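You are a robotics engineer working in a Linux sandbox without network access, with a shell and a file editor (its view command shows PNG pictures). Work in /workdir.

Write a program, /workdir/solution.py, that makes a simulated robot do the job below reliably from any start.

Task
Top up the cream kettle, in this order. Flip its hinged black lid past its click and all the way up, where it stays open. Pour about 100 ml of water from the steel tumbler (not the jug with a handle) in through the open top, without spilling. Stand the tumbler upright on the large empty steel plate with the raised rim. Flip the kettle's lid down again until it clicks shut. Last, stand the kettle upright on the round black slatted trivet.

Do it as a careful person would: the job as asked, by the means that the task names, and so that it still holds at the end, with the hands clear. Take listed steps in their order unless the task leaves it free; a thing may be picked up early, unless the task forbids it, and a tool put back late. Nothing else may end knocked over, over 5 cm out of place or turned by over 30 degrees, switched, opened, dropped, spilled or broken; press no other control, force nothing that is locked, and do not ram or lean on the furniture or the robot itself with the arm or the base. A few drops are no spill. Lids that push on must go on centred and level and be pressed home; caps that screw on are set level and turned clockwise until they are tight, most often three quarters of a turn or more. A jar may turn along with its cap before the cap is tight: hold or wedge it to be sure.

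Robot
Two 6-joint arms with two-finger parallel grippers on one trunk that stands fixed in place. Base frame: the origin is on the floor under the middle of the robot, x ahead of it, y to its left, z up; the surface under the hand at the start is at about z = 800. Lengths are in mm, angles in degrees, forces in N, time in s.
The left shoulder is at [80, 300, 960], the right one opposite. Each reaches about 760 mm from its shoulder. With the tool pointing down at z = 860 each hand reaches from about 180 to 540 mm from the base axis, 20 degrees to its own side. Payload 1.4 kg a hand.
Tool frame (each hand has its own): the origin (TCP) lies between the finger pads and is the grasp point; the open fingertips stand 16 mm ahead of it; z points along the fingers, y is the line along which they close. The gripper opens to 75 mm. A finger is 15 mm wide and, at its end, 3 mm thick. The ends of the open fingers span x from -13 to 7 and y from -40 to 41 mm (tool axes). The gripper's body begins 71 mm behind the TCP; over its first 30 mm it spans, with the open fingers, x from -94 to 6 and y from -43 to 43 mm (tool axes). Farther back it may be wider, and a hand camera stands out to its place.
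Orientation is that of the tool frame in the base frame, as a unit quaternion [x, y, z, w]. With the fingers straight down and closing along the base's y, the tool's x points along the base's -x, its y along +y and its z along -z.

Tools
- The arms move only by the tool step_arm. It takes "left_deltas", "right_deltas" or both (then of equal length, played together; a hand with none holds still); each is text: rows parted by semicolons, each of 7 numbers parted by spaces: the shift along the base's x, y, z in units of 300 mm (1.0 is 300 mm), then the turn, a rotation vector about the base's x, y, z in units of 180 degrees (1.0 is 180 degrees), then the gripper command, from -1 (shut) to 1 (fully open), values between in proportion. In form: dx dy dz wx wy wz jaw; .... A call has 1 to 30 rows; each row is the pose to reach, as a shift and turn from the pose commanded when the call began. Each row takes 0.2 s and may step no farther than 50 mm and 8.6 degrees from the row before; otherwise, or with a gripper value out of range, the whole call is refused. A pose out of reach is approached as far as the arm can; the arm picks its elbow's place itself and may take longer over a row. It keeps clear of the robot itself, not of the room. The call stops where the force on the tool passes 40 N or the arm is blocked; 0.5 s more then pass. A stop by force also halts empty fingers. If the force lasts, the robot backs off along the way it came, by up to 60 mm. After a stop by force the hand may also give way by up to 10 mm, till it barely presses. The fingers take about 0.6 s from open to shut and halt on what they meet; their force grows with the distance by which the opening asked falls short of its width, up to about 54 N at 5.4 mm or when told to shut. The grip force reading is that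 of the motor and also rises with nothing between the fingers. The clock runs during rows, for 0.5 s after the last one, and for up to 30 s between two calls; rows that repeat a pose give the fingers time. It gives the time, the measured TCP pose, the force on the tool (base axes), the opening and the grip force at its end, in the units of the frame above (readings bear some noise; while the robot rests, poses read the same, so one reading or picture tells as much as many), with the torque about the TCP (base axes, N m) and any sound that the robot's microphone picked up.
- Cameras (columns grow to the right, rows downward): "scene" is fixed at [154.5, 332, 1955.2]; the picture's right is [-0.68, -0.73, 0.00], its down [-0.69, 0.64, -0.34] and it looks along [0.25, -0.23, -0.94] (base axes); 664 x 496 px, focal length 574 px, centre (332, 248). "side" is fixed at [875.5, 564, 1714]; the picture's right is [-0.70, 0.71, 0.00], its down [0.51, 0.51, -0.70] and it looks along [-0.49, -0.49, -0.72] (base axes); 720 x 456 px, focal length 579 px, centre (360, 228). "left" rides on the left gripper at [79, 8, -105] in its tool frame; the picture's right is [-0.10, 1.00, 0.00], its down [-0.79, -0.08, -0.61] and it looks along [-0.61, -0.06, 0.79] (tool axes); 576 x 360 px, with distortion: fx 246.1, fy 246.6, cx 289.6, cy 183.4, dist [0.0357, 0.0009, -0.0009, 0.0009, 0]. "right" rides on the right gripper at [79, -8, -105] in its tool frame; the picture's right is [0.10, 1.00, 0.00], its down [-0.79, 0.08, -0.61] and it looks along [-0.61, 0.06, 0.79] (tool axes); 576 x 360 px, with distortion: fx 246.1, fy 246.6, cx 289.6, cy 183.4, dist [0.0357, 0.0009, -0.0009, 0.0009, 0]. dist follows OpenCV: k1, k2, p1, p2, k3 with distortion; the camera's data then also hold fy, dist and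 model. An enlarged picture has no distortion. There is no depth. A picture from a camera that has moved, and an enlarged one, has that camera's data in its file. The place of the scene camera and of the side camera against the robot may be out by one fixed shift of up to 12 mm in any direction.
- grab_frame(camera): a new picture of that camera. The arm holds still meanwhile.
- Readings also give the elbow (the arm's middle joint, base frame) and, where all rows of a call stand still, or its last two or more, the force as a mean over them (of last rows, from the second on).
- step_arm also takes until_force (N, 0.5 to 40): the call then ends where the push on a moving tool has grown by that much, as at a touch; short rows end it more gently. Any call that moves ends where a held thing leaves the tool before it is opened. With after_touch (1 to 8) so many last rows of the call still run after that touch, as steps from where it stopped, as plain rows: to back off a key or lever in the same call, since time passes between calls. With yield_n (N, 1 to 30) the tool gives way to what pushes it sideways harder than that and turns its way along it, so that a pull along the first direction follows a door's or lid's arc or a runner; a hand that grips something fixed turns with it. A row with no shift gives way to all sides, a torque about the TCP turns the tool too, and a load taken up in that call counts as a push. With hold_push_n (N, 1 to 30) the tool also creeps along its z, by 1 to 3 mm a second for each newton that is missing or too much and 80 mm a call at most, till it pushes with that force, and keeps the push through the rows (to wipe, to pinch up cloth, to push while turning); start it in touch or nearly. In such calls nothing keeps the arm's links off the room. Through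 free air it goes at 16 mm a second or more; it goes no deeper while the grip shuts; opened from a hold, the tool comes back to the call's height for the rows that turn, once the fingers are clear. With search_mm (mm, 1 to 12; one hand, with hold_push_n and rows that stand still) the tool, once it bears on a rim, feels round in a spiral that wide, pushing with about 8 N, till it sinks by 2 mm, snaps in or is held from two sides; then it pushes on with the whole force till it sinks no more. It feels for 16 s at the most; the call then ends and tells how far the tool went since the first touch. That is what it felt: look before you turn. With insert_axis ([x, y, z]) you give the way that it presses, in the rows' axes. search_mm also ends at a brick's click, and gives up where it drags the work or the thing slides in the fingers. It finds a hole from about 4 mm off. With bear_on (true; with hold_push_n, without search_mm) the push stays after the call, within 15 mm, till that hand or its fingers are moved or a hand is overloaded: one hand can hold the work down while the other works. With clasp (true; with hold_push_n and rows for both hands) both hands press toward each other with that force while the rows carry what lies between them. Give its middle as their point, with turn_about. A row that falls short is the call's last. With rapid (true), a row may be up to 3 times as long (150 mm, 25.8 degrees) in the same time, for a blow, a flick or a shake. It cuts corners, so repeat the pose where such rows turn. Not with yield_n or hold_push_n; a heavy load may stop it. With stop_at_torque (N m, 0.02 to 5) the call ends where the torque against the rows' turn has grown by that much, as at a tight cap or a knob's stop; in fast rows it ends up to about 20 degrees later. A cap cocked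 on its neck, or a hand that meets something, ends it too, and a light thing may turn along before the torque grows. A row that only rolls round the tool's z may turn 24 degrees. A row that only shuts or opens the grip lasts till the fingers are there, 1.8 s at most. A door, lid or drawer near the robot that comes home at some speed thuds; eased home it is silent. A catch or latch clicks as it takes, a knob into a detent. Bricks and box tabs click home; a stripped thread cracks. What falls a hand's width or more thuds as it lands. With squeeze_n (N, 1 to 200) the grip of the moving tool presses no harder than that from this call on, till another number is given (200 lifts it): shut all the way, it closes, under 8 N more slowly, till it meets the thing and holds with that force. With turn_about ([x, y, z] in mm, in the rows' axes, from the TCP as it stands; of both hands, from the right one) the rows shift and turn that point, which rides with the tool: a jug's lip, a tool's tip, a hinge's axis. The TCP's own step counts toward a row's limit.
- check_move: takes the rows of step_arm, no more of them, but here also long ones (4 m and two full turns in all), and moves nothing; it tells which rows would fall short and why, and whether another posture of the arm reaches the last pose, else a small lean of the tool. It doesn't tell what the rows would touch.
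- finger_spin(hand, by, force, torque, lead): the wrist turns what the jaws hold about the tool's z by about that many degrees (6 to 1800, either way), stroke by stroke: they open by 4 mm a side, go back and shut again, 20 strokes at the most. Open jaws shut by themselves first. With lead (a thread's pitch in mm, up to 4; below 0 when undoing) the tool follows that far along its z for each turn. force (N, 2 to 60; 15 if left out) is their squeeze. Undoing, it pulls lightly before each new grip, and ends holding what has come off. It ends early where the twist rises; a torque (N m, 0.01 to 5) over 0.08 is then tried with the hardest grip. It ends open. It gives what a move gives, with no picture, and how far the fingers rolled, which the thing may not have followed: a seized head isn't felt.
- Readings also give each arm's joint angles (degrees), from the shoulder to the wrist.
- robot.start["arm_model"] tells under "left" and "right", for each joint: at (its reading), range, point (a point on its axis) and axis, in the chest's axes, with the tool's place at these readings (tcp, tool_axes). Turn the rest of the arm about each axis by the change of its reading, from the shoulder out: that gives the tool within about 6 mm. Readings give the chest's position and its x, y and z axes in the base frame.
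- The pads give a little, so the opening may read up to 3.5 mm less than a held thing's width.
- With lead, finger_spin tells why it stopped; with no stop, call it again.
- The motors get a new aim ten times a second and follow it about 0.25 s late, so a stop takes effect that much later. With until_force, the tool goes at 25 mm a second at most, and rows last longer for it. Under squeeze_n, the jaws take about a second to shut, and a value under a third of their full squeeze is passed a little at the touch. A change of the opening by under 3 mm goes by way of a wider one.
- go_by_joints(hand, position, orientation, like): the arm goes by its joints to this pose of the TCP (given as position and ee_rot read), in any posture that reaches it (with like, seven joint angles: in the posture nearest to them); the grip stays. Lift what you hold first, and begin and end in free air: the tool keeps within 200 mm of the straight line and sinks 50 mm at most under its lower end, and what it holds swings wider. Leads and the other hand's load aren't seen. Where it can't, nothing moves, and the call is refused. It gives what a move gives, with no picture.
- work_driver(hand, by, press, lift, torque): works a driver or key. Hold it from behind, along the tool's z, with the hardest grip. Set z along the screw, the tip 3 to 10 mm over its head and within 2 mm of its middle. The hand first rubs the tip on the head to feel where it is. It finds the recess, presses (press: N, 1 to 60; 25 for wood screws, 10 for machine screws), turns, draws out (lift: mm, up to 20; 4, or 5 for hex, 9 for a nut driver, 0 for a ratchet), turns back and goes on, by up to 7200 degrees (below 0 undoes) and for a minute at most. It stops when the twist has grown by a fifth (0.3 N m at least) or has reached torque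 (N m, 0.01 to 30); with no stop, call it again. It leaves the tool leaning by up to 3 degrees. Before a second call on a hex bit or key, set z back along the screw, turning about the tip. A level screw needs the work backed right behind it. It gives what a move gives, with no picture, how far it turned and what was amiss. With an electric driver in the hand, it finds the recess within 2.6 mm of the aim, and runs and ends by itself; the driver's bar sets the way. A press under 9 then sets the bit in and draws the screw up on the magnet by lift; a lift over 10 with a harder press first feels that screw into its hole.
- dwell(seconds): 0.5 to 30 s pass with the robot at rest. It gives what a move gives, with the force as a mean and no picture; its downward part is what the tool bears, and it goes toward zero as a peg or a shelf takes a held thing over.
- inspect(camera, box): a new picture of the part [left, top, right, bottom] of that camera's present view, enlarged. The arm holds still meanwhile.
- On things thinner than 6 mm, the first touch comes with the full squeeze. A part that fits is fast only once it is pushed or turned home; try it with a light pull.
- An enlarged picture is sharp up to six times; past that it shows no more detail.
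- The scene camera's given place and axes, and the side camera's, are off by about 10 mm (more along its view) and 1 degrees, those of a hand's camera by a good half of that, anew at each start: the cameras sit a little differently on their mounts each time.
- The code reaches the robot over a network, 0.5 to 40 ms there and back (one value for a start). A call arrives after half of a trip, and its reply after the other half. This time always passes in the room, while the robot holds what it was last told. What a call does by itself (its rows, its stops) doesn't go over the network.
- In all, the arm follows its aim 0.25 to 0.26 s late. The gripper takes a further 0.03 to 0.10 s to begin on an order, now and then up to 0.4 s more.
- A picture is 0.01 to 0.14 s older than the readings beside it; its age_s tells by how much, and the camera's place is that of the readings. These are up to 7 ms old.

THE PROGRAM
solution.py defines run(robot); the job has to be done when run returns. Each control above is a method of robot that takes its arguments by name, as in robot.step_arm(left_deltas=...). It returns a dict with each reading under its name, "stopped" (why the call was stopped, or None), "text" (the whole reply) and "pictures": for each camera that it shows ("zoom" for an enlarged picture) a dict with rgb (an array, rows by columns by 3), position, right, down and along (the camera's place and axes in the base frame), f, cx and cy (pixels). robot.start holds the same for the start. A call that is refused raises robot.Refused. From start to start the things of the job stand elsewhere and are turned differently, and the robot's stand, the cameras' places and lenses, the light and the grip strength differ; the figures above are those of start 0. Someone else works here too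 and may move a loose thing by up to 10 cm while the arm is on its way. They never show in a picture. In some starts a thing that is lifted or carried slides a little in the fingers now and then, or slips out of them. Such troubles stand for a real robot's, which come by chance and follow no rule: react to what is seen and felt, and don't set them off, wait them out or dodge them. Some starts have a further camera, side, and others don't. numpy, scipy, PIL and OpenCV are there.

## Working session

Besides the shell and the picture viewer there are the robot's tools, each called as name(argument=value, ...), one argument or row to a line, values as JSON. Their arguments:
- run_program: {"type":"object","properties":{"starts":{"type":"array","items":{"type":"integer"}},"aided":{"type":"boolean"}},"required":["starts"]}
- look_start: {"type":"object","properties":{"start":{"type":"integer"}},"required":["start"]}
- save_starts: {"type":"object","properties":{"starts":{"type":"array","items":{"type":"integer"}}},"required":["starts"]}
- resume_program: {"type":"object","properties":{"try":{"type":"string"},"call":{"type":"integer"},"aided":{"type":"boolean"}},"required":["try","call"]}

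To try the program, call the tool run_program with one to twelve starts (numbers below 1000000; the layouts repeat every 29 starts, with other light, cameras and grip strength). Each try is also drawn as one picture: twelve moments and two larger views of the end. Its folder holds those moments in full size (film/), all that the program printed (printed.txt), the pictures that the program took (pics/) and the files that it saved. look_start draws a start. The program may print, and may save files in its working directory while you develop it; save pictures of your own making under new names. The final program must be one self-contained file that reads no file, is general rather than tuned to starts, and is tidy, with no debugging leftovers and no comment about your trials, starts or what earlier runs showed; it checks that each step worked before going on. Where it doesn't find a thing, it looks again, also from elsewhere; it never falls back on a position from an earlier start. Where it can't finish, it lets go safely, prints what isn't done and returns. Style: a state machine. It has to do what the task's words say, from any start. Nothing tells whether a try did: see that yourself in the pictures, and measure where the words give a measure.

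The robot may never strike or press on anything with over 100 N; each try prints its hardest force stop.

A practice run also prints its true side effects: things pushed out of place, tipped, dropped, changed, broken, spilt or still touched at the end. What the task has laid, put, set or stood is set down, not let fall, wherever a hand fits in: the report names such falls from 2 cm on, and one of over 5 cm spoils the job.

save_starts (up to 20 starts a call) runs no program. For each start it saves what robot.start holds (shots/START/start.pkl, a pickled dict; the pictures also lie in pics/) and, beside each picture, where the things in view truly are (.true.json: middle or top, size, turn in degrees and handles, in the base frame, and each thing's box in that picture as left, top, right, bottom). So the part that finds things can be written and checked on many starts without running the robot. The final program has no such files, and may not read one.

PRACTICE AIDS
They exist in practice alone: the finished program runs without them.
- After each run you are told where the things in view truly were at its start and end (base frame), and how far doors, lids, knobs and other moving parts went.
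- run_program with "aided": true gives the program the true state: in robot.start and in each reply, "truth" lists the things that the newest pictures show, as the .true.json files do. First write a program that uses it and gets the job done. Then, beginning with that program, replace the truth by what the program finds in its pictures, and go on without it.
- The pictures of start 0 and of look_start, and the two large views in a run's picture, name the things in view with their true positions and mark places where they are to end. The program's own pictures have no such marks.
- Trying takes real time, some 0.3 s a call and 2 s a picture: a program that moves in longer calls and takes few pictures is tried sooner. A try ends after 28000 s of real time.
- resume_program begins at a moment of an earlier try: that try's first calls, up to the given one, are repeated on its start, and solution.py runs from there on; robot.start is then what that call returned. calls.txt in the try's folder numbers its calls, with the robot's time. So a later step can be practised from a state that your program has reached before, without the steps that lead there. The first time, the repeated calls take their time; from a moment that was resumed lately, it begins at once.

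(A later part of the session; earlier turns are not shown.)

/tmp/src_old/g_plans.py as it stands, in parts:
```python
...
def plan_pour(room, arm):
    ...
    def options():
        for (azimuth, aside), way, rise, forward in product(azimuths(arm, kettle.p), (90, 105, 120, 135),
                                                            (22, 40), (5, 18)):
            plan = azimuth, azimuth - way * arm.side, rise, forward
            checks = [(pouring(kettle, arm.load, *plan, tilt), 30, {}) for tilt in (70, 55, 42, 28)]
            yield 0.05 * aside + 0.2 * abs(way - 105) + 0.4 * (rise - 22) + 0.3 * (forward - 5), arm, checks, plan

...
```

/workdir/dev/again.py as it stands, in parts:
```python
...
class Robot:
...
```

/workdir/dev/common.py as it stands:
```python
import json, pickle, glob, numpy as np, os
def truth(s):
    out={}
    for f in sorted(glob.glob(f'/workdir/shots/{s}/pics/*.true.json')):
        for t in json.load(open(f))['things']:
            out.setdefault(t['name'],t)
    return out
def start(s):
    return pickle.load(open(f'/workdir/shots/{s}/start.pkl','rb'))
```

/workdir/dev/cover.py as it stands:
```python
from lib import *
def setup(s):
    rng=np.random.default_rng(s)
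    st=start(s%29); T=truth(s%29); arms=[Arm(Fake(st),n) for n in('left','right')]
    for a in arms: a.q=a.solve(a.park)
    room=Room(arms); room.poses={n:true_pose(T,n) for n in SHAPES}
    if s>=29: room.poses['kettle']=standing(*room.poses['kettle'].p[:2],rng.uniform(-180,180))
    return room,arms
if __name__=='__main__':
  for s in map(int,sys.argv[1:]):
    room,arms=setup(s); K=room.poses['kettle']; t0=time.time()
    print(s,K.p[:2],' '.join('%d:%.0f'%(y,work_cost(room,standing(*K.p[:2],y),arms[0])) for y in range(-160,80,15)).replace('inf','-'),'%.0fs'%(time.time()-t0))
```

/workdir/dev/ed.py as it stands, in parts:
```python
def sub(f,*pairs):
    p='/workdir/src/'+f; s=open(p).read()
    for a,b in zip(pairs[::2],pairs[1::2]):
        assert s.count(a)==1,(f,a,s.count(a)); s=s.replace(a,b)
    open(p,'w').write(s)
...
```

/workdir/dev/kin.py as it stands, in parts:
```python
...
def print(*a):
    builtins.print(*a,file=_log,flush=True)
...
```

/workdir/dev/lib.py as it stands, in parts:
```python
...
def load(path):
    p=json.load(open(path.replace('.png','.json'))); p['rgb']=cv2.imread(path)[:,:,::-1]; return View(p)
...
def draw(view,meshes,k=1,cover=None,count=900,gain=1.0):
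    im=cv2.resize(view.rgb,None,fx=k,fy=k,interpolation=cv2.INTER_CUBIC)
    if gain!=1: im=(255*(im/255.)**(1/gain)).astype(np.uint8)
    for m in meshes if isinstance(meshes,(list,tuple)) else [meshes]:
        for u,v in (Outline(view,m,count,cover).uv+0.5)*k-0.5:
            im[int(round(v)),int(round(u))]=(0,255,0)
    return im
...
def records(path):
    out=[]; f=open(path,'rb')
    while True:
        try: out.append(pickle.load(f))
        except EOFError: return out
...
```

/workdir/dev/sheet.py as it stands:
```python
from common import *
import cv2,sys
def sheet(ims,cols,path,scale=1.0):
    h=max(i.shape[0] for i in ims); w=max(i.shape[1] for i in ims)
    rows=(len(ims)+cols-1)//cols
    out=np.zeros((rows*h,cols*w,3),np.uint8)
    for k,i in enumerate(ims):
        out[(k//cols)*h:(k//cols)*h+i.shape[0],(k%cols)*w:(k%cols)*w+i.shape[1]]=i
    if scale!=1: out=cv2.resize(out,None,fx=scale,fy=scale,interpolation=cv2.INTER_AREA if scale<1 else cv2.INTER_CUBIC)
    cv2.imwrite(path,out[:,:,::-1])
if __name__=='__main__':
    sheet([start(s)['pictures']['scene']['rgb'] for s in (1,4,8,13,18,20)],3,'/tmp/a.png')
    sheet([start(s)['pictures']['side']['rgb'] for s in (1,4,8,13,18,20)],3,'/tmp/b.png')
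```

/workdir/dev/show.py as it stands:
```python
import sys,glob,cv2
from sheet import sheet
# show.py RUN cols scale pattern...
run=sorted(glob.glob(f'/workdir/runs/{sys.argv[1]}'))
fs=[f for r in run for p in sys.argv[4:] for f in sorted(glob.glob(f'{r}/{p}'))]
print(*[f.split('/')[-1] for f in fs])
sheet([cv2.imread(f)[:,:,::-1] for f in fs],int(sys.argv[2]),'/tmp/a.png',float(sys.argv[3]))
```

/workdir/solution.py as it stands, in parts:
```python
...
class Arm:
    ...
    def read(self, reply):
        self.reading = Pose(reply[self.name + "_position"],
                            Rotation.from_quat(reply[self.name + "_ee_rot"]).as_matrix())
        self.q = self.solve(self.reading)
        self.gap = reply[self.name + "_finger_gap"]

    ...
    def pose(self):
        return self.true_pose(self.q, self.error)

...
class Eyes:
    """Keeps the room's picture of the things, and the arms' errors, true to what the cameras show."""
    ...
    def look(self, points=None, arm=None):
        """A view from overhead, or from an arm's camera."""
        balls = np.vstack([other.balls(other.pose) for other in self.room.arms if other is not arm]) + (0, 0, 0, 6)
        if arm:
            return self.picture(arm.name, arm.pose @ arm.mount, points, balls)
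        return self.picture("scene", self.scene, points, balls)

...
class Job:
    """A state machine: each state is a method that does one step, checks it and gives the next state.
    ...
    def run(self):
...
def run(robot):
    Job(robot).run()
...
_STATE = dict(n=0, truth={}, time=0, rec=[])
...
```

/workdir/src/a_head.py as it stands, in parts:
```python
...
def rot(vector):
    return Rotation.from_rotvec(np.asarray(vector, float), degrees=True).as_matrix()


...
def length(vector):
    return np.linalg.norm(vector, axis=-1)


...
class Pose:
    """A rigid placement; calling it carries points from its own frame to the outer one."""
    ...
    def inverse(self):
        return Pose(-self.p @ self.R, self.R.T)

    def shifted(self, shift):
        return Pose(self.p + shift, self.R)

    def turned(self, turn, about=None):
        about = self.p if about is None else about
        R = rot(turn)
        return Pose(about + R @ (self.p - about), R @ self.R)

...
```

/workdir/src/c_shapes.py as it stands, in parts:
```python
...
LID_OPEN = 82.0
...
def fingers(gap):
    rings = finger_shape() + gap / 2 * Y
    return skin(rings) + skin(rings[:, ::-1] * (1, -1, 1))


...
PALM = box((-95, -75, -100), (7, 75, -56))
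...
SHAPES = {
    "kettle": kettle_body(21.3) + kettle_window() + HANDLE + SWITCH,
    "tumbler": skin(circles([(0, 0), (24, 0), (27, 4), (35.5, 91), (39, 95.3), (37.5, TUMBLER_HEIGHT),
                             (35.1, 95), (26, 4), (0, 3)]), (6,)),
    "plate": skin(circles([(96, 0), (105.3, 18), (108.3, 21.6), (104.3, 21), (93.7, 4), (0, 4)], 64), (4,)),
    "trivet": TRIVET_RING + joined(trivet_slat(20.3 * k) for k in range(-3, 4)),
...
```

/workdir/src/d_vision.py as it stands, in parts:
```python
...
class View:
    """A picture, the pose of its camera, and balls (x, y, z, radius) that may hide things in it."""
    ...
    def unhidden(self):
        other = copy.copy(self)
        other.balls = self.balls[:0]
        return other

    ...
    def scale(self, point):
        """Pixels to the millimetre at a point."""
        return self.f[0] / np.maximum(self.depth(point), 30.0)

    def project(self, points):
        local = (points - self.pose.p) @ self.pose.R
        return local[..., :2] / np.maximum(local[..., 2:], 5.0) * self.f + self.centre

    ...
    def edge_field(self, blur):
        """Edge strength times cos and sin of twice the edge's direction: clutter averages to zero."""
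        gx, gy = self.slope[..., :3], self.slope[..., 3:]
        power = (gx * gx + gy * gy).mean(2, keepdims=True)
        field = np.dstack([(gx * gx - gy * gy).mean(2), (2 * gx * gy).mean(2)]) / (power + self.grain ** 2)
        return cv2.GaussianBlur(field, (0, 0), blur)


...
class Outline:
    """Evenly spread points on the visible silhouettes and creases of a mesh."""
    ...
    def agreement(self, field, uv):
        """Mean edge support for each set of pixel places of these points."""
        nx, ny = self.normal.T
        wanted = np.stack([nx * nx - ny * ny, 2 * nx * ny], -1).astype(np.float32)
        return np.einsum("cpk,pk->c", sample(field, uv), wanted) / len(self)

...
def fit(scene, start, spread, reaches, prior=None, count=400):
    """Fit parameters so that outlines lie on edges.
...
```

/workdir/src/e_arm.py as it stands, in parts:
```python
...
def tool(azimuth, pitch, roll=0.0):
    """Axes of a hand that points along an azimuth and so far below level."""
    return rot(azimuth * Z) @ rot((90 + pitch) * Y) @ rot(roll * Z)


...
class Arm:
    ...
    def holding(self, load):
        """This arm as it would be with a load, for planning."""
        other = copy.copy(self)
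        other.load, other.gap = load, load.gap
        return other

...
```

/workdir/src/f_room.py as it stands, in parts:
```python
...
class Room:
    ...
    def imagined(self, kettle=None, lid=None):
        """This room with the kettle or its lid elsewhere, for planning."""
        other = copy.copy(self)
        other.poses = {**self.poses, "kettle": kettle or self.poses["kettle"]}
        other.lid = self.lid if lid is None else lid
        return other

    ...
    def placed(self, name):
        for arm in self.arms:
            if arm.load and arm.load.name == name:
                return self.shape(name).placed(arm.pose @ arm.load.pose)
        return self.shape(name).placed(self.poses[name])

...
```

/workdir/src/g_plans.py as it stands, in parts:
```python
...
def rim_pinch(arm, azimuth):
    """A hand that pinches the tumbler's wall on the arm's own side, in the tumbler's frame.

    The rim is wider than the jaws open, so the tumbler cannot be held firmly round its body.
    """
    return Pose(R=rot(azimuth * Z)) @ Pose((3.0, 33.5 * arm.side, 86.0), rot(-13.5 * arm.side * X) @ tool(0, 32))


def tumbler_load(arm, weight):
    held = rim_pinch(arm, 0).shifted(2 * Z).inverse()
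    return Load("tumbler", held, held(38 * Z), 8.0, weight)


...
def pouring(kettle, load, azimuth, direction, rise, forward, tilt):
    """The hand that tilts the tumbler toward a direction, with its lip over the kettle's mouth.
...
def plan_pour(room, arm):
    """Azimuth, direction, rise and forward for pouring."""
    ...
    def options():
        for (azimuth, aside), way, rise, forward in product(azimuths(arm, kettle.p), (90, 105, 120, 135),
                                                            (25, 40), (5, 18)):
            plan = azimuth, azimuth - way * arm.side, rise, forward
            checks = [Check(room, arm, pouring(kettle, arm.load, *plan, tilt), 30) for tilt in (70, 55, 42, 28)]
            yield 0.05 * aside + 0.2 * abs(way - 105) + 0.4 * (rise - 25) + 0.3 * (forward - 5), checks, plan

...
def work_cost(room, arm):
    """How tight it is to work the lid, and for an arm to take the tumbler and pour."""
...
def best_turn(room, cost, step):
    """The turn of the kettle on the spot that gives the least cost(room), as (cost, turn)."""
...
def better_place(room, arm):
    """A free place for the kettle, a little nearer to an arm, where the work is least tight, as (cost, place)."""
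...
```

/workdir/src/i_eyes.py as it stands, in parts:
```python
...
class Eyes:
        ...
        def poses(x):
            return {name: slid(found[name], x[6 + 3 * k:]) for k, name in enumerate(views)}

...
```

```bash
cd /workdir/dev && cat ed.py && ./py - <<'E'
from ed import *
sub('g_plans.py','''    The rim is wider than the jaws open, so the tumbler cannot be held firmly round its body.
    """
    return Pose(R=rot(azimuth * Z)) @ Pose((3.0, 33.5 * arm.side, 86.0), rot(-13.5 * arm.side * X) @ tool(0, 32))''','''    The rim is wider than the jaws open, so the tumbler cannot be held firmly round its body.
    A flatter or deeper pinch spans so much of the curved wall that it squeezes the tumbler out.
    """
    return Pose(R=rot(azimuth * Z)) @ Pose((1.0, 32.5 * arm.side, 83.5), rot(-11 * arm.side * X) @ tool(0, 45))''')
sub('g_plans.py','''(90, 105, 120, 135),
                                                            (25, 40), (5, 18)):''','''range(90, 166, 15),
                                                            (22, 37), (5, 18)):''')
sub('g_plans.py','0.4 * (rise - 25)','0.4 * (rise - 22)')
sub('g_plans.py','pouring(kettle, arm.load, *plan, tilt), 30) for tilt in (70, 55, 42, 28)]','pouring(kettle, arm.load, *plan, tilt), 27) for tilt in (30, 70, 55, 42)]')
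E
cat > /tmp/pp.py <<'E'
from lib import *
from cover import setup
for s in map(int,sys.argv[1:]):
    room,arms=setup(s); K=room.poses['kettle']; arm=arms[0]; t0=time.time()
    c,turn=best_turn(room, lambda trial: work_cost(trial, arm), 12); t1=time.time()
    how=plan_pour(room.imagined(K.turned(turn*Z),LID_OPEN),arm.holding(tumbler_load(arm,2.4)))[1] if c<np.inf else None
    print('%2d'%s,K.p[:2],'%.0f'%length(K.p[:2]-arm.base[:2]),'T',room.poses['tumbler'].p[:2],'%.0f'%c,turn,how and np.array([how[0],how[0]-how[1],*how[2:]]),better_place(room,arm) if c>80 else '','%.0fs %.0fs'%(t1-t0,time.time()-t1),flush=True)
E
(./py /tmp/pp.py $(seq 0 14) > /tmp/p1.txt & ./py /tmp/pp.py $(seq 15 28) > /tmp/p2.txt; wait); cat /tmp/p1.txt /tmp/p2.txt | sed -E 's/np.float64|array//g; s/ +/ /g'
```

```text
def sub(f,*pairs):
    p='/workdir/src/'+f; s=open(p).read()
    for a,b in zip(pairs[::2],pairs[1::2]):
        assert s.count(a)==1,(f,a,s.count(a)); s=s.replace(a,b)
    open(p,'w').write(s)
def cut(f,a,b,new):
    p='/workdir/src/'+f; s=open(p).read(); i=s.index(a); j=s.index(b,i+1) if b else len(s)
    open(p,'w').write(s[:i]+new+s[j:])
 0 [508.2 -29.3] 556 T [428. 131.] 33 84 [-36.3 120. 22. 18. ] 11s 0s
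 1 [620.2 -80.9] 677 T [572. 65.] inf 0 None (inf, ([620.2, -80.9, 800. ])) 3s 1s
 2 [470.2 -45.4] 536 T [394. 165.] 31 96 [-40.1 105. 22. 18. ] 15s 0s
 3 [542.1 58.7] 539 T [507. 206.] 31 108 [-26.6 105. 22. 18. ] 9s 0s
 4 [495.9 -42.5] 554 T [506. 196.] 31 -72 [-28.2 105. 22. 18. ] 16s 0s
 5 [ 551.1 -128.1] 652 T [496. 65.] 104 108 [-11.1 165. 22. 18. ] ((15.488190784283857), ([551.1, -78.1, 800. ])) 5s 6s
 6 [570.2 -30.9] 608 T [519. 120.] 16 0 [-23. 150. 22. 18.] 1s 0s
 7 [548.6 -28.7] 589 T [462. 162.] 11 0 [-23.9 135. 22. 18. ] 1s 0s
 8 [ 514.4 -103. ] 607 T [520. 111.] 46 204 [-21.6 135. 22. 18. ] 10s 0s
 9 [502.6 -55.9] 568 T [574. 166.] 38 168 [-38.8 120. 22. 18. ] 13s 0s
10 [620.2 -30.9] 651 T [495. 165.] 106 24 [ -0.6 165. 22. 18. ] ((10.687507700934319), ([570.2, 19.1, 800. ])) 4s 12s
11 [516.7 10.2] 541 T [460. 176.] 28 48 [-32.4 105. 22. 18. ] 13s 0s
12 [491.9 -81.4] 576 T [472. 135.] 37 132 [-31.4 120. 22. 18. ] 14s 0s
13 [499.9 -76.7] 579 T [431. 99.] 42 -96 [-30.6 120. 22. 18. ] 13s 0s
14 [523. -45.1] 577 T [458. 172.] 39 180 [-26.7 120. 22. 18. ] 14s 0s
15 [484.9 -22.2] 533 T [487. 144.] 28 -60 [-37.2 105. 22. 18. ] 13s 0s
16 [510.1 -18.1] 551 T [545. 198.] 37 192 [-35.3 105. 22. 18. ] 16s 0s
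17 [516.8 -33.7] 566 T [496. 174.] 42 -96 [-26.1 120. 22. 18. ] 14s 0s
18 [480.9 -28.3] 534 T [446. 267.] 37 192 [-48. 105. 22. 18.] 18s 0s
19 [454.9 -20.2] 508 T [509. 173.] 29 -60 [-39. 105. 22. 18.] 20s 0s
20 [ 571.7 -157.2] 686 T [655. 63.] inf 0 None ((109.29496497151374), ([ 571.7, -107.2, 800. ])) 4s 4s
21 [527. -69.7] 596 T [575. 83.] 12 0 [-28.4 135. 22. 18. ] 1s 0s
22 [570.2 19.1] 582 T [495. 219.] 18 0 [-28.8 135. 22. 18. ] 1s 0s
23 [464.9 -0.6] 504 T [561. 188.] 30 -84 [-36.6 105. 22. 18. ] 20s 0s
24 [520.2 19.1] 539 T [542. 171.] 9 0 [-31.4 120. 22. 18. ] 1s 0s
25 [525.8 31.3] 538 T [515. 226.] 29 -72 [-30. 105. 22. 18.] 18s 0s
26 [504.1 4.8] 533 T [459. 152.] 31 108 [-33.6 105. 22. 18. ] 9s 0s
27 [ 531.2 -105.3] 622 T [516. 119.] 48 192 [-10.7 150. 22. 18. ] 8s 0s
28 [462.8 -51. ] 534 T [432. 138.] 29 -72 [-41.1 105. 22. 18. ] 19s 0s
```

```bash
cd /workdir/dev && ls ../runs/029_start28 | grep load | tr '\n' ' '; ./py show.py '029_start28' 3 0.7 'f035_load*.png' 'f044_load1.png' 'f0[67]*_load1.png' 'f08*_load*.png' 'f1[01]*_load1.png'
```

```text
f035_load0.png f035_load1.png f044_load0.png f044_load1.png f069_load0.png f069_load1.png f078_load0.png f078_load1.png f097_load0.png f097_load1.png f106_load0.png f106_load1.png f125_load0.png f125_load1.png f134_load0.png f134_load1.png f159_load0.png f159_load1.png f168_load0.png f168_load1.png f035_load0.png f035_load1.png f044_load1.png f069_load1.png f078_load1.png f106_load1.png
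```

View /tmp/a.png

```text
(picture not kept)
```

```bash
cd /workdir && sed -n '/^class Outline/,$p' src/d_vision.py
```

```text
class Outline:
    """Evenly spread points on the visible silhouettes and creases of a mesh."""

    def __init__(self, view, mesh, count=400, cover=None, border=4):
        whole = mesh if cover is None else mesh + cover
        uv, depth = view.project(whole.points), view.depth(whole.points)
        corner = uv[whole.quads]
        front = cross2(corner[:, 2] - corner[:, 0], corner[:, 3] - corner[:, 1]) < 0
        ends = mesh.ends[mesh.marked | (front[mesh.sides[:, 0]] != front[mesh.sides[:, 1]])]
        ends = ends[depth[ends].min(1) > 20]
        spans = length(np.diff(np.clip(uv[ends], -view.size, 2 * view.size), axis=1)[:, 0])
        total = np.concatenate([[0.0], np.cumsum(spans)])
        places = (np.arange(count if total[-1] > 0 else 0) + 0.5) * total[-1] / count
        edge = np.searchsorted(total, places) - 1
        self.ends, self.share = ends[edge], ((places - total[edge]) / spans[edge])[:, None]
        self.points = self.on(mesh)
        self.uv = view.project(self.points)
        self.tangent = unit(uv[self.ends[:, 1]] - uv[self.ends[:, 0]])
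        self.keep(view.shows(self.points, border) & ~behind_balls(self.points, view.pose.p, view.balls))
        self.keep(~self._covered(view, self.points, whole.quads, uv, depth))

    def __len__(self):
        return len(self.ends)

    @property
    def normal(self):
        return self.tangent[:, ::-1] * (1, -1)

    def keep(self, chosen):
        self.ends, self.share, self.points = self.ends[chosen], self.share[chosen], self.points[chosen]
        self.uv, self.tangent = self.uv[chosen], self.tangent[chosen]

    def on(self, mesh):
        """The same points on another placement of the mesh."""
        return (1 - self.share) * mesh.points[self.ends[:, 0]] + self.share * mesh.points[self.ends[:, 1]]

    @staticmethod
    def _covered(view, points, quads, uv, depth):
        faces = np.vstack([quads[:, :3], quads[:, (0, 2, 3)]])
        faces = faces[depth[faces].min(1) > 5]
        low, high, at = uv[faces].min(1), uv[faces].max(1), view.project(points)
        i, j = np.nonzero((at[:, :1] >= low[:, 0]) & (at[:, :1] <= high[:, 0])
                          & (at[:, 1:] >= low[:, 1]) & (at[:, 1:] <= high[:, 1]))
        spokes = uv[faces[j]] - at[i, None]
        areas = cross2(np.roll(spokes, -1, 1), np.roll(spokes, -2, 1))
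        inside = np.all(areas > 0, 1) | np.all(areas < 0, 1)
        i, j, areas = i[inside], j[inside], areas[inside]
        surface = areas.sum(1) / (areas / depth[faces[j]]).sum(1)
        return np.isin(np.arange(len(points)), i[surface < view.depth(points)[i] - 1.5])

    def agreement(self, field, uv):
        """Mean edge support for each set of pixel places of these points."""
        nx, ny = self.normal.T
        wanted = np.stack([nx * nx - ny * ny, 2 * nx * ny], -1).astype(np.float32)
        return np.einsum("cpk,pk->c", sample(field, uv), wanted) / len(self)

    def match(self, view, reach):
        """For each point the offset in pixels to the likeliest edge across it, and its strength."""
        steps = np.arange(-int(2 * reach) - 2, int(2 * reach) + 3)
        line = self.uv[:, None] + steps[:, None] * self.normal[:, None]
        slope = np.mean([sample(view.slope, line + k * self.tangent[:, None]) for k in (-1.5, 0, 1.5)], 0)
        slope = slope.reshape(len(self), len(steps), 2, 3)
        across = np.sqrt((np.einsum("psdc,pd->psc", slope, self.normal) ** 2).mean(2))
        along = np.sqrt((np.einsum("psdc,pd->psc", slope, self.tangent) ** 2).mean(2))
        before, here, after = across[:, :-2], across[:, 1:-1], across[:, 2:]
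        clean = np.maximum(here - 1.5 * along[:, 1:-1], 0) * ((here >= before) & (here > after))
        strength = clean ** 2 / (clean ** 2 + view.grain ** 2)
        merit = strength * clean ** 0.3 * np.exp(-0.5 * (steps[1:-1] / reach) ** 2)
        best = np.arange(len(self)), merit.argmax(1)
        nudge = 0.5 * (after - before)[best] / np.maximum((2 * here - before - after)[best], 1e-6)
        return steps[1:-1][best[1]] + np.clip(nudge, -0.5, 0.5), strength[best]


def fit(scene, start, spread, reaches, prior=None, count=400):
    """Fit parameters so that outlines lie on edges.

    scene(parameters) lists (view, mesh, cover) triples; prior and spread tell what is known
    beforehand; reaches are the search widths of the rounds, in mm. Gives the parameters and for
    each triple the share of its outline that lies on an edge.
    """
    x, spread = np.array(start, float), np.array(spread, float)
    prior = x.copy() if prior is None else np.array(prior, float)
    for reach in reaches:
        terms = scene(x)
        nudged = [scene(x + 0.01 * step) for step in np.eye(len(x))]
        rows, misses, trust, widths, owner = [], [], [], [], []
        for k, (view, mesh, cover) in enumerate(terms):
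            line = Outline(view, mesh, count, cover)
            if len(line) < 8:
                continue
            width = max(reach * float(np.median(view.scale(line.points))), 1.2)
            miss, strength = line.match(view, width)
            moved = np.array([n[k][0].project(line.on(n[k][1])) - line.uv for n in nudged])
            rows.append((moved * line.normal).sum(2).T / 0.01)
            misses.append(miss)
            trust.append(strength)
            widths.append(np.full(len(line), width))
            owner.append(np.full(len(line), k))
        if not rows:
            return x, np.zeros(len(terms))
        rows, misses, trust, widths, owner = map(np.concatenate, (rows, misses, trust, widths, owner))
        step = np.zeros(len(x))
        for slack in (1.0, 0.7, 0.5, 0.4, 0.3, 0.3):
            weight = trust / (1 + ((misses - rows @ step) / (slack * widths)) ** 2) / widths ** 2
            step = np.linalg.solve((rows.T * weight) @ rows + np.diag(spread ** -2.0),
                                   rows.T @ (weight * misses) + (prior - x) / spread ** 2)
        x = x + step
    hits = trust * (np.abs(misses - rows @ step) < widths)
    return x, np.array([hits[owner == k].sum() / max((owner == k).sum(), 1) for k in range(len(terms))])


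def best_shift(terms, half):
    """The shift of some meshes, up to so many mm each way, that best lays them on the edges."""
    step = half / 10
    shifts = np.array(list(product(np.arange(-10, 11) * step, repeat=3)))
    scores = -0.02 * length(shifts) / half
    for view, mesh, cover in terms:
        line = Outline(view, mesh, 300, cover)
        if len(line) > 20:
            field = view.edge_field(max(0.5 * step * float(np.median(view.scale(line.points))), 1.0))
            scores += line.agreement(field, view.project(line.points + shifts[:, None]))
    return shifts[scores.argmax()]


def aim_error(view, mesh, cover, pixels):
    """The turn of a camera that best slides an outline onto the edges in its picture."""
    line = Outline(view, mesh, 500, cover)
    if len(line) < 20:
        return np.zeros(3)
    shifts = grid(pixels, pixels / 24)[:, :2]
    best = shifts[line.agreement(view.edge_field(max(pixels / 24, 1.0)), line.uv + shifts[:, None]).argmax()]
    seen, expected = (unit(view.pose.R @ np.append((line.uv.mean(0) + shift - view.centre) / view.f, 1))
                      for shift in (best, 0))
    return np.degrees(np.cross(seen, expected))
```

```bash
cd /workdir/dev && cat again.py; sed -n '1,/^class Outline/p' ../src/d_vision.py
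```

```text
# again.py RUN [last call]: feed a run's recorded replies to the present practice build; log in /tmp/again/RUN/log.txt
import sys,os,glob,json,cv2,pickle
d='/workdir/runs/'+sys.argv[1]; last=int(sys.argv[2]) if len(sys.argv)>2 else 10**6
out='/tmp/again/'+sys.argv[1]; os.makedirs(out,exist_ok=True); os.chdir(out); os.system('rm -f *')
recs=[]; f=open(d+'/replies.pkl','rb')
while True:
    try: recs.append(pickle.load(f))
    except EOFError: break
def pic(p):
    j=json.load(open(p[:-3]+'json')); j['rgb']=cv2.imread(p)[:,:,::-1]; return j
pics=[p for p in sorted(glob.glob(d+'/pics/*.png')) if '/000_' not in p]
class Robot:
    class Refused(Exception): pass
    start={**recs[0][3],'pictures':{p.split('_')[-1][:-4]:pic(p) for p in glob.glob(d+'/pics/000_*.png')}}; n=0
    def __getattr__(s,name):
        def call(**kw):
            Robot.n+=1
            if Robot.n>=min(len(recs),last+1) or recs[Robot.n][1]!=name: print('ends at',Robot.n,name); sys.exit()
            r=dict(recs[Robot.n][3])
            if name in('inspect','grab_frame'): r['pictures']={'zoom' if name=='inspect' else kw['camera']:pic(pics.pop(0))}
            return r
        return call
exec(compile(open('/workdir/solution.py').read(),'solution.py','exec')); run(Robot())
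# ---------------------------------------------------------------- outlines in pictures

class View:
    """A picture, the pose of its camera, and balls (x, y, z, radius) that may hide things in it."""

    def __init__(self, picture, balls=()):
        axes = np.array([picture["right"], picture["down"], picture["along"]], float).T
        self.pose = Pose(picture["position"], Rotation.from_matrix(axes).as_matrix())
        self.f = np.array([picture["f"], picture.get("fy", picture["f"])], float)
        self.centre = np.array([picture["cx"], picture["cy"]], float) - 0.5
        self.balls = np.reshape(balls, (-1, 4))
        self.rgb = np.ascontiguousarray(picture["rgb"], np.uint8)
        if "dist" in picture:
            lens = np.array([[self.f[0], 0, self.centre[0]], [0, self.f[1], self.centre[1]], [0, 0, 1]])
            self.rgb = cv2.undistort(self.rgb, lens, np.array(picture["dist"], float))
        self.size = np.array(self.rgb.shape[1::-1])
        self.tone = cv2.GaussianBlur(np.sqrt(self.rgb.astype(np.float32) + 4), (0, 0), 0.8)
        self.slope = np.dstack([cv2.Sobel(self.tone, -1, 1, 0, scale=0.125),
                                cv2.Sobel(self.tone, -1, 0, 1, scale=0.125)])
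        self.grain = 0.06 + 2.5 * float(np.median(np.abs(self.slope[::4, ::4])))

    def from_pose(self, pose):
        other = copy.copy(self)
        other.pose = pose
        return other

    def unhidden(self):
        other = copy.copy(self)
        other.balls = self.balls[:0]
        return other

    def depth(self, points):
        return (points - self.pose.p) @ self.pose.R[:, 2]

    def scale(self, point):
        """Pixels to the millimetre at a point."""
        return self.f[0] / np.maximum(self.depth(point), 30.0)

    def project(self, points):
        local = (points - self.pose.p) @ self.pose.R
        return local[..., :2] / np.maximum(local[..., 2:], 5.0) * self.f + self.centre

    def shows(self, points, border=4):
        uv = self.project(points)
        return np.all((uv > border) & (uv < self.size - 1 - border), -1) & (self.depth(points) > 20)

    def edge_field(self, blur):
        """Edge strength times cos and sin of twice the edge's direction: clutter averages to zero."""
        gx, gy = self.slope[..., :3], self.slope[..., 3:]
        power = (gx * gx + gy * gy).mean(2, keepdims=True)
        field = np.dstack([(gx * gx - gy * gy).mean(2), (2 * gx * gy).mean(2)]) / (power + self.grain ** 2)
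        return cv2.GaussianBlur(field, (0, 0), blur)


def sample(image, uv):
    """Values of an image at a two-dimensional array of pixel places; zero outside it."""
    return cv2.remap(image, np.clip(uv, -99, 9999).astype(np.float32), None, cv2.INTER_LINEAR)


def behind_balls(points, eye, balls):
    """Which points a ball hides from the eye."""
    rays, far = unit(points - eye), length(points - eye)
    centres = balls[:, :3] - eye
    along = rays @ centres.T
    crossed = length(centres) ** 2 - along ** 2 < balls[:, 3] ** 2
    return np.any(crossed & (along > balls[:, 3]) & (along < far[:, None] + balls[:, 3]), 1)


def cross2(a, b):
    return a[..., 0] * b[..., 1] - a[..., 1] * b[..., 0]


class Outline:
```

```bash
cd /workdir/dev && sed -e '$d' again.py > loads.py && cat >> loads.py <<'E'
exec(compile(open(d+'/solution.py').read(),'solution.py','exec'))
note_fit=lambda *a:None
_see=Eyes.see_load
def see(self,arm):
    got=[]; look=self.look
    self.look=lambda *a,**k:(got.append(look(*a,**k)),got[-1])[1]
    hand,held=arm.pose,arm.load.pose; nominal=tumbler_load(arm,0).pose
    try: _see(self,arm)
    finally:
        del self.look; v=got[1]
        pickle.dump(dict(run=sys.argv[1],n=_STATE['n'],view={**v.__dict__,'pose':(v.pose.p,v.pose.R)},hand=(hand.p,hand.R),held=(held.p,held.R),nominal=(nominal.p,nominal.R),gap=arm.gap,truth=_STATE['truth']['steel tumbler'],old=(arm.load.pose.p,arm.load.pose.R)),open('/tmp/loads_%s.pkl'%sys.argv[1],'ab'))
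Eyes.see_load=see
Job.check_pour=lambda s:sys.exit()
run(Robot())
E
rm -f /tmp/loads_*; ( for r in 029_start28 029_start8 028_start10 028_start8 028_start28 026_start1 026_start9; do ./py loads.py $r >/dev/null 2>&1; done & for r in 029_start9 028_start4 028_start6 028_start17 026_start26 026_start17; do ./py loads.py $r >/dev/null 2>&1; done; wait ); ls -la /tmp/loads_*
```

```text
-rw-r--r-- 1 agent agent 24134799 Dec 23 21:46 /tmp/loads_026_start1.pkl
-rw-r--r-- 1 agent agent 24134802 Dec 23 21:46 /tmp/loads_026_start17.pkl
-rw-r--r-- 1 agent agent 24134802 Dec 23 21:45 /tmp/loads_026_start26.pkl
-rw-r--r-- 1 agent agent 24134799 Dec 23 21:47 /tmp/loads_026_start9.pkl
-rw-r--r-- 1 agent agent 24134802 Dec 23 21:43 /tmp/loads_028_start10.pkl
-rw-r--r-- 1 agent agent 24134802 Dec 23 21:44 /tmp/loads_028_start17.pkl
-rw-r--r-- 1 agent agent 24134802 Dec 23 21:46 /tmp/loads_028_start28.pkl
-rw-r--r-- 1 agent agent 24134799 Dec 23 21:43 /tmp/loads_028_start4.pkl
-rw-r--r-- 1 agent agent 24134799 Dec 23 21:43 /tmp/loads_028_start6.pkl
-rw-r--r-- 1 agent agent  8044933 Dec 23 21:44 /tmp/loads_028_start8.pkl
-rw-r--r-- 1 agent agent 80449340 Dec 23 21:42 /tmp/loads_029_start28.pkl
-rw-r--r-- 1 agent agent 32179732 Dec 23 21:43 /tmp/loads_029_start8.pkl
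-rw-r--r-- 1 agent agent 16089558 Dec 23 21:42 /tmp/loads_029_start9.pkl
```

```bash
cd /workdir/dev && cat > /tmp/tl.py <<'E'
from lib import *
import glob
def see(view,nominal,gap):
    shape,cover=SHAPES['tumbler'],fingers(gap)+PALM
    along,up=nominal.R[:,0],nominal.R[:,2]
    def lying(x):
        return nominal.turned(x[3]*along,0*Z).turned(x[2]*Y,0*Z).shifted((x[0],x[4],x[1]))
    def scene(x): return [(view,shape.placed(lying(x)),cover)]
    def attempt(x):
        x,support=fit(scene,x,SP,(3,2,1.5,1,0.8),np.zeros(5),600)
        return support[0]-0.002*length(x),x,support[0]
    field=view.edge_field(1.2*view.scale(nominal(48*Z)))
    starts=[]
    shifts=np.array([a*along-d*up for a in range(-6,10,3) for d in np.arange(-6,20,1.5)])*(1,0,1)
    for sw,roll in product(range(-16,17,4),(-6,-3,0,3,6)):
        line=Outline(view,shape.placed(lying((0,0,sw,roll,0))),300,cover)
        sc=line.agreement(field,view.project(line.points+shifts[:,None]))-0.002*np.hypot(length(shifts),np.hypot(sw,roll))
        s=shifts[sc.argmax()]; starts.append((sc.max(),(s[0],s[2],sw,roll,0)))
    _,x,s=max((attempt(x) for _,x in sorted(starts,reverse=True)[:N]),key=lambda r:r[0])
    return lying(x),x,s
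SP=eval(sys.argv[1]); N=int(sys.argv[2]); ims=[]; E=[]
for f in sorted(glob.glob('/tmp/loads_*')):
    for r in records(f):
        v=View.__new__(View); v.__dict__.update(r['view']); hand=Pose(*r['hand']); v.pose=hand.inverse()@Pose(*v.pose); v=v.unhidden()
        T=r['truth']; t0=time.time(); p,x,s=see(v,Pose(*r['nominal']),r['gap'])
        err=lambda p:np.array([*((hand@p)(48*Z)-T['centre']),(hand@p).tilt-T['tilt']])
        if len(sys.argv)>3: print(r['run'][1:3]+r['run'][9:],r['n'],r['gap'],x[:4],'%.2f'%s,'new',err(p).round(),'old',err(Pose(*r['old'])).round(),T['tilt'])
        if T['tilt']<60: E.append([err(p),err(Pose(*r['old'])),err(Pose(*r['nominal']))])
        ims.append(draw(v,SHAPES['tumbler'].placed(p),cover=fingers(r['gap']),gain=1.4))
print(SP,N,'rms',*np.sqrt((np.array(E)**2).mean(0)),'max',*np.abs(E).max(0),'%.1fs'%(time.time()-t0))
pickle.dump(ims,open('/tmp/ims.pkl','wb'))
E
./py /tmp/tl.py "[1,1,0.7,0.5,0.1]" 3 v | sed -E 's/ +/ /g; s/\. / /g; s/\.\]/]/g'
```

```text
261 83 10.5 [-3.3 1.3 -0.7 1.3] 0.54 new [-0 -3 2 1] old [-4 1 1 5] 0
261 87 10.5 [-4.6 2.2 -1.9 0.6] 0.71 new [3 3 4 2] old [3 3 4 0] 31
261 95 9.5 [ 0.6 0.9 -0.5 0.9] 0.31 new [-12 3 -1 -4] old [-1 2 2 -0] 5
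2617 101 10.7 [-2.2 3.5 -1.5 1.3] 0.77 new [ 5 -4 -2 1] old [ 1 -1 1 0] 1
2617 105 10.7 [-3.6 1.4 -1.2 1.3] 0.71 new [ 3 -3 2 1] old [1 0 2 0] 27
2617 113 9.0 [ 1.6 1.7 -0.9 0.9] 0.49 new [-6 0 -5 -6] old [-2 4 -4 -3] 7
2626 85 8.6 [-0.2 0.2 -0.1 0.7] 0.17 new [-11 0 4 -6] old [-2 1 1 1] 7
2626 89 8.6 [ 0.2 0.1 -0.1 0 ] 0.05 new [-6 6 -1 -7] old [ 3 0 -0 0] 28
2626 97 8.3 [-0.5 0.2 -0.1 0.1] 0.10 new [-15 2 2 7] old [-4 4 -4 4] 1
269 122 9.5 [ 1.1 1.6 -0.8 0.3] 0.23 new [-6 -3 0 -4] old [ 0 1 1 -0] 5
269 126 8.5 [ 1.6 2.1 -1.3 1.6] 0.38 new [-4 0 -3 -1] old [ 2 -3 0 0] 26
269 134 7.9 [ 0.3 2.2 -1.1 0.9] 0.37 new [-14 2 -1 -2] old [-11 3 -5 -2] 7
2810 65 11.2 [-5 1 -1 0.9] 0.70 new [ 3 -1 3 0] old [1 2 1 1] 1
2810 69 9.8 [ 0.2 0.6 -0.3 0 ] 0.45 new [-1 2 -3 -2] old [3 2 3 2] 30
2810 77 9.0 [ 0.9 1.6 -0.8 0.9] 0.42 new [-12 4 -3 4] old [-4 5 -2 2] 1
2817 101 10.2 [-2.3 2.4 -1.4 1.8] 0.78 new [ 4 -4 1 0] old [ 2 -2 1 0] 2
2817 105 10.2 [-2.3 2.1 -1.5 2 ] 0.72 new [ 2 -3 2 0] old [ 1 1 2 -0] 28
2817 113 9.8 [-0.3 1.4 -0.6 0.5] 0.41 new [-1 0 0 0] old [-1 4 -0 1] 1
2828 83 9.2 [ 0.3 0.1 -0 -0 ] 0.15 new [-7 0 2 -5] old [ 2 2 -0 0] 6
2828 87 9.2 [ 0.6 0.3 -0.1 -0.1] 0.12 new [-8 -0 2 -5] old [ 3 -1 0 -1] 27
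2828 95 8.9 [0.3 0 0 0.1] 0.08 new [-7 -2 2 0] old [ 1 4 -1 -1] 4
284 83 10.5 [-3.5 2.4 -2.1 2 ] 0.57 new [ 4 -3 2 -0] old [1 1 0 1] 3
284 87 8.4 [-0.2 0.3 -0.2 0 ] 0.10 new [-6 2 2 -6] old [4 2 2 1] 30
284 95 7.8 [ 0.5 -0 0 0.1] 0.13 new [-19 -1 3 6] old [-5 4 -3 -1] 3
286 65 9.9 [-2.9 1.9 -1.2 1.2] 0.60 new [ 3 -2 1 -0] old [ 1 1 -1 -0] 2
286 69 9.8 [-2.8 3.2 -2 1 ] 0.70 new [ 3 -1 3 -0] old [ 1 2 3 -0] 28
286 77 9.4 [ 0.3 0.9 -0.4 0.5] 0.37 new [-4 -2 -2 0] old [-2 1 -2 -0] 1
288 120 8.0 [-0.2 -0 -0 0.2] 0.12 new [-10 1 4 -7] old [ 2 0 1 -1] 9
2928 35 11.5 [-0.2 1.2 -0.7 0 ] 0.26 new [-2 -2 -1 -2] old [ 5 -1 -2 6] 2
2928 44 11.4 [ 0.1 1.2 -0.6 0 ] 0.25 new [-2 -2 -1 0] old [ 2 1 -0 0] 7
2928 69 8.6 [-1.3 1.5 -0.8 1.9] 0.59 new [-1 -2 0 -0] old [-0 -1 0 -1] 2
2928 78 8.5 [-1.3 1.3 -0.8 2 ] 0.56 new [-0 -0 -1 -0] old [ 3 -2 -4 7] 2
2928 97 9.5 [-2.4 -1.3 -0.8 1 ] 0.54 new [ 0 0 -0 0] old [ 4 -1 -3 3] 1
2928 106 9.5 [-2.5 -1.1 -0.7 1.1] 0.53 new [0 1 0 1] old [ 5 -2 -6 19] 2
2928 125 12.2 [-0.5 0.4 -0.6 0.5] 0.28 new [-3 -2 -1 -1] old [ 5 -3 -2 6] 2
2928 134 12.1 [-1 0.7 -0.8 0.7] 0.31 new [-2 -0 -1 0] old [ 2 1 -0 1] 7
2928 159 11.0 [-0.8 0.5 -0.4 0.6] 0.45 new [-2 -3 -0 -1] old [ 1 -0 -2 1] 2
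2928 168 10.9 [-0.8 0.7 -0.5 0.6] 0.34 new [-1 -1 0 1] old [ 2 2 -0 -1] 2
298 35 11.6 [-1.5 1.3 -0.4 0.2] 0.38 new [-0 -1 -1 -1] old [ 3 1 -1 0] 2
298 44 11.6 [ 0.6 -0.2 -0.2 0.6] 0.31 new [-5 -1 -1 0] old [ 1 -0 -1 -0] 1
298 63 10.8 [-3.7 1.5 -2 1.8] 0.67 new [ 2 -4 1 -1] old [ 1 -1 -1 -0] 3
298 72 10.8 [-3.6 1.8 -2 1.7] 0.67 new [ 1 -5 0 1] old [-1 -3 -1 0] 0
299 35 2.5 [-0.6 -0.5 0.2 -0 ] 0.09 new [-30 -61 31 -78] old [-30 -61 30 -78] 78
299 40 2.3 [ 0 -0.3 0.1 -0.1] 0.08 new [-31 -59 31 -77] old [-31 -59 31 -77] 77
[1, 1, 0.7, 0.5, 0.1] 3 rms [6.6 2.3 2.1 3.1] [3.2 2.2 2.2 3.6] [7.1 2.3 1.6 3.2] max [19.3 5.9 5 7.1] [11.2 4.8 6 18.5] [19 6 4.2 7.1] 0.3s
```

```bash
cd /workdir/dev && sed -i 's/x,support=fit(scene,x,SP,(3,2,1.5,1,0.8),np.zeros(5),600)/x,support=fit(scene,x,SP,(4,3,2,1.5,1.2),None,600)/' /tmp/tl.py && for sp in "[3,3,2,1,0.3]" "[3,3,2,1,1]" "[4,4,4,2,2]" "[8,8,8,4,4]"; do ./py /tmp/tl.py "$sp" 4 | sed -E 's/ +/ /g'; done
```

```text
[3, 3, 2, 1, 0.3] 4 rms [3.5 2.7 1.8 1.9] [3.2 2.2 2.2 3.6] [7.1 2.3 1.6 3.2] max [8.6 5.9 4. 5. ] [11.2 4.8 6. 18.5] [19. 6. 4.2 7.1] 0.4s
[3, 3, 2, 1, 1] 4 rms [3.4 2.7 1.8 1.6] [3.2 2.2 2.2 3.6] [7.1 2.3 1.6 3.2] max [8.9 6.1 5. 5.1] [11.2 4.8 6. 18.5] [19. 6. 4.2 7.1] 0.3s
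[4, 4, 4, 2, 2] 4 rms [3.1 2.7 1.6 1.2] [3.2 2.2 2.2 3.6] [7.1 2.3 1.6 3.2] max [8.4 6.2 3.9 3.3] [11.2 4.8 6. 18.5] [19. 6. 4.2 7.1] 0.4s
[8, 8, 8, 4, 4] 4 rms [3.1 2.7 1.7 1.1] [3.2 2.2 2.2 3.6] [7.1 2.3 1.6 3.2] max [8.7 6.2 3.9 3.4] [11.2 4.8 6. 18.5] [19. 6. 4.2 7.1] 0.3s
```

```bash
cd /workdir/dev && ./py /tmp/tl.py "[5,5,5,3,2]" 4 v | sed -E 's/ +/ /g; s/\. / /g; s/\.\]/]/g; s/old \[[^]]*\]//' ; ./py - <<'E'
import pickle
from sheet import sheet
ims=pickle.load(open('/tmp/ims.pkl','rb'))
sheet([ims[i] for i in (2,5,8,11,23,28,31,33,35)],3,'/tmp/a.png',0.75)
E
```

```text
261 83 10.5 [-1.5 -0.4 -0.4 0.7] 0.86 new [-2 -0 2 1]  0
261 87 10.5 [-2.5 -0.5 -1.6 0.8] 0.86 new [1 6 3 2]  31
261 95 9.5 [-1.6 0.3 -4.6 0.8] 0.72 new [-9 5 1 -0]  5
2617 101 10.7 [-1.9 -2.4 -4.2 -0.6] 0.92 new [ 2 -2 2 2]  1
2617 105 10.7 [-1.8 -2.3 -3.2 0.7] 0.93 new [1 0 2 1]  27
2617 113 9.0 [-1.5 -1 -9.6 -0.1] 0.74 new [ 1 2 -1 0]  7
2626 85 8.6 [-0.9 2.1 -7.4 4.2] 0.78 new [-2 1 1 1]  7
2626 89 8.6 [-1.9 3.6 -7.3 3.9] 0.90 new [ 3 -0 0 1]  28
2626 97 8.3 [-0.3 -0.2 -9.1 4 ] 0.73 new [-9 6 -1 1]  1
269 122 9.5 [-2.3 -0.1 -5.7 3 ] 0.86 new [-0 1 2 0]  5
269 126 8.5 [-3.6 5 -6.8 1.2] 0.87 new [ 4 -5 1 -0]  26
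269 134 7.9 [ -3.5 0.5 -13.1 0.1] 0.74 new [-4 6 2 0]  7
2810 65 11.2 [-3 -1.7 -1.3 0.7] 0.85 new [1 2 2 0]  1
2810 69 9.8 [-3.9 0.4 -7.6 -1.4] 0.86 new [ 5 -0 4 3]  30
2810 77 9.0 [-2.1 0.6 -7.3 0 ] 0.68 new [-6 5 -1 1]  1
2817 101 10.2 [-0.7 -1.2 -3.7 0.4] 0.89 new [ 2 -2 2 1]  2
2817 105 10.2 [-0.8 -0.8 -2.5 1.8] 0.93 new [1 0 2 0]  28
2817 113 9.8 [-1.4 -0.5 -1.8 2.1] 0.79 new [-1 3 1 -0]  1
2828 83 9.2 [-1.6 2.9 -5.7 3.8] 0.75 new [ 3 1 -1 -0]  6
2828 87 9.2 [-3.4 8.1 -1.7 4 ] 0.81 new [ 3 -1 0 -1]  27
2828 95 8.9 [-2.6 4.3 -5.3 4.2] 0.69 new [ 1 4 -1 -1]  4
284 83 10.5 [-1.3 0.9 -1.8 3.2] 0.84 new [ 2 0 -0 1]  3
284 87 8.4 [-1.2 4.2 -7.4 4.6] 0.83 new [5 1 2 1]  30
284 95 7.8 [-1.9 6 -9.7 3.6] 0.68 new [-6 5 -2 -1]  3
286 65 9.9 [-0.8 -0.8 -2.8 1.2] 0.85 new [ 2 1 -0 1]  2
286 69 9.8 [-1.3 1.4 -1 1.5] 0.91 new [ 2 2 2 -0]  28
286 77 9.4 [-2 3.1 0.8 1.7] 0.76 new [-2 1 -2 1]  1
288 120 8.0 [-1.9 4.9 -7.9 4.3] 0.91 new [ 2 0 -0 -2]  9
2928 35 11.5 [-4 1.9 -0.6 2.7] 0.74 new [ 2 0 -1 1]  2
2928 44 11.4 [-3.9 1.9 -0.9 2.3] 0.76 new [ 3 1 -0 0]  7
2928 69 8.6 [-1.9 3.6 0.5 0.8] 0.72 new [ 1 -1 -1 -1]  2
2928 78 8.5 [-3.9 8.6 3.1 0.9] 0.73 new [ 3 -2 -3 2]  2
2928 97 9.5 [-5.2 5.7 2.9 0.1] 0.72 new [ 4 -1 -3 3]  1
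2928 106 9.5 [-5.1 5.3 2.7 0.3] 0.74 new [ 4 -0 -2 -1]  2
2928 125 12.2 [-3.9 2 -0.9 1.6] 0.72 new [ 1 -1 -1 -0]  2
2928 134 12.1 [-4.1 2.6 -0.7 1.5] 0.79 new [ 2 1 -1 0]  7
2928 159 11.0 [-1.4 -0.5 -2.2 1.9] 0.81 new [ 0 -0 -1 0]  2
2928 168 10.9 [-1.8 0.5 -1.6 2.3] 0.82 new [ 2 1 -0 -0]  2
298 35 11.6 [-3.6 1.3 -1 1.8] 0.90 new [ 3 1 -1 0]  2
298 44 11.6 [-3.6 1.4 -1.4 1.8] 0.87 new [ 1 -0 -1 0]  1
298 63 10.8 [-1.5 -1 -3.7 1.5] 0.89 new [ 1 -1 -0 0]  3
298 72 10.8 [-1.5 -1.4 -4.4 1.4] 0.90 new [-0 -3 -0 2]  0
299 35 2.5 [19.2 11.9 -2.3 3.6] 0.37 new [-33 -64 6 -74]  78
299 40 2.3 [21 10.4 -2.1 4.2] 0.38 new [-36 -60 6 -72]  77
[5, 5, 5, 3, 2] 4 rms [3.2 2.7 1.6 1.1] [3.2 2.2 2.2 3.6] [7.1 2.3 1.6 3.2] max [8.7 6.2 4 3.4] [11.2 4.8 6 18.5] [19 6 4.2 7.1] 0.3s
```

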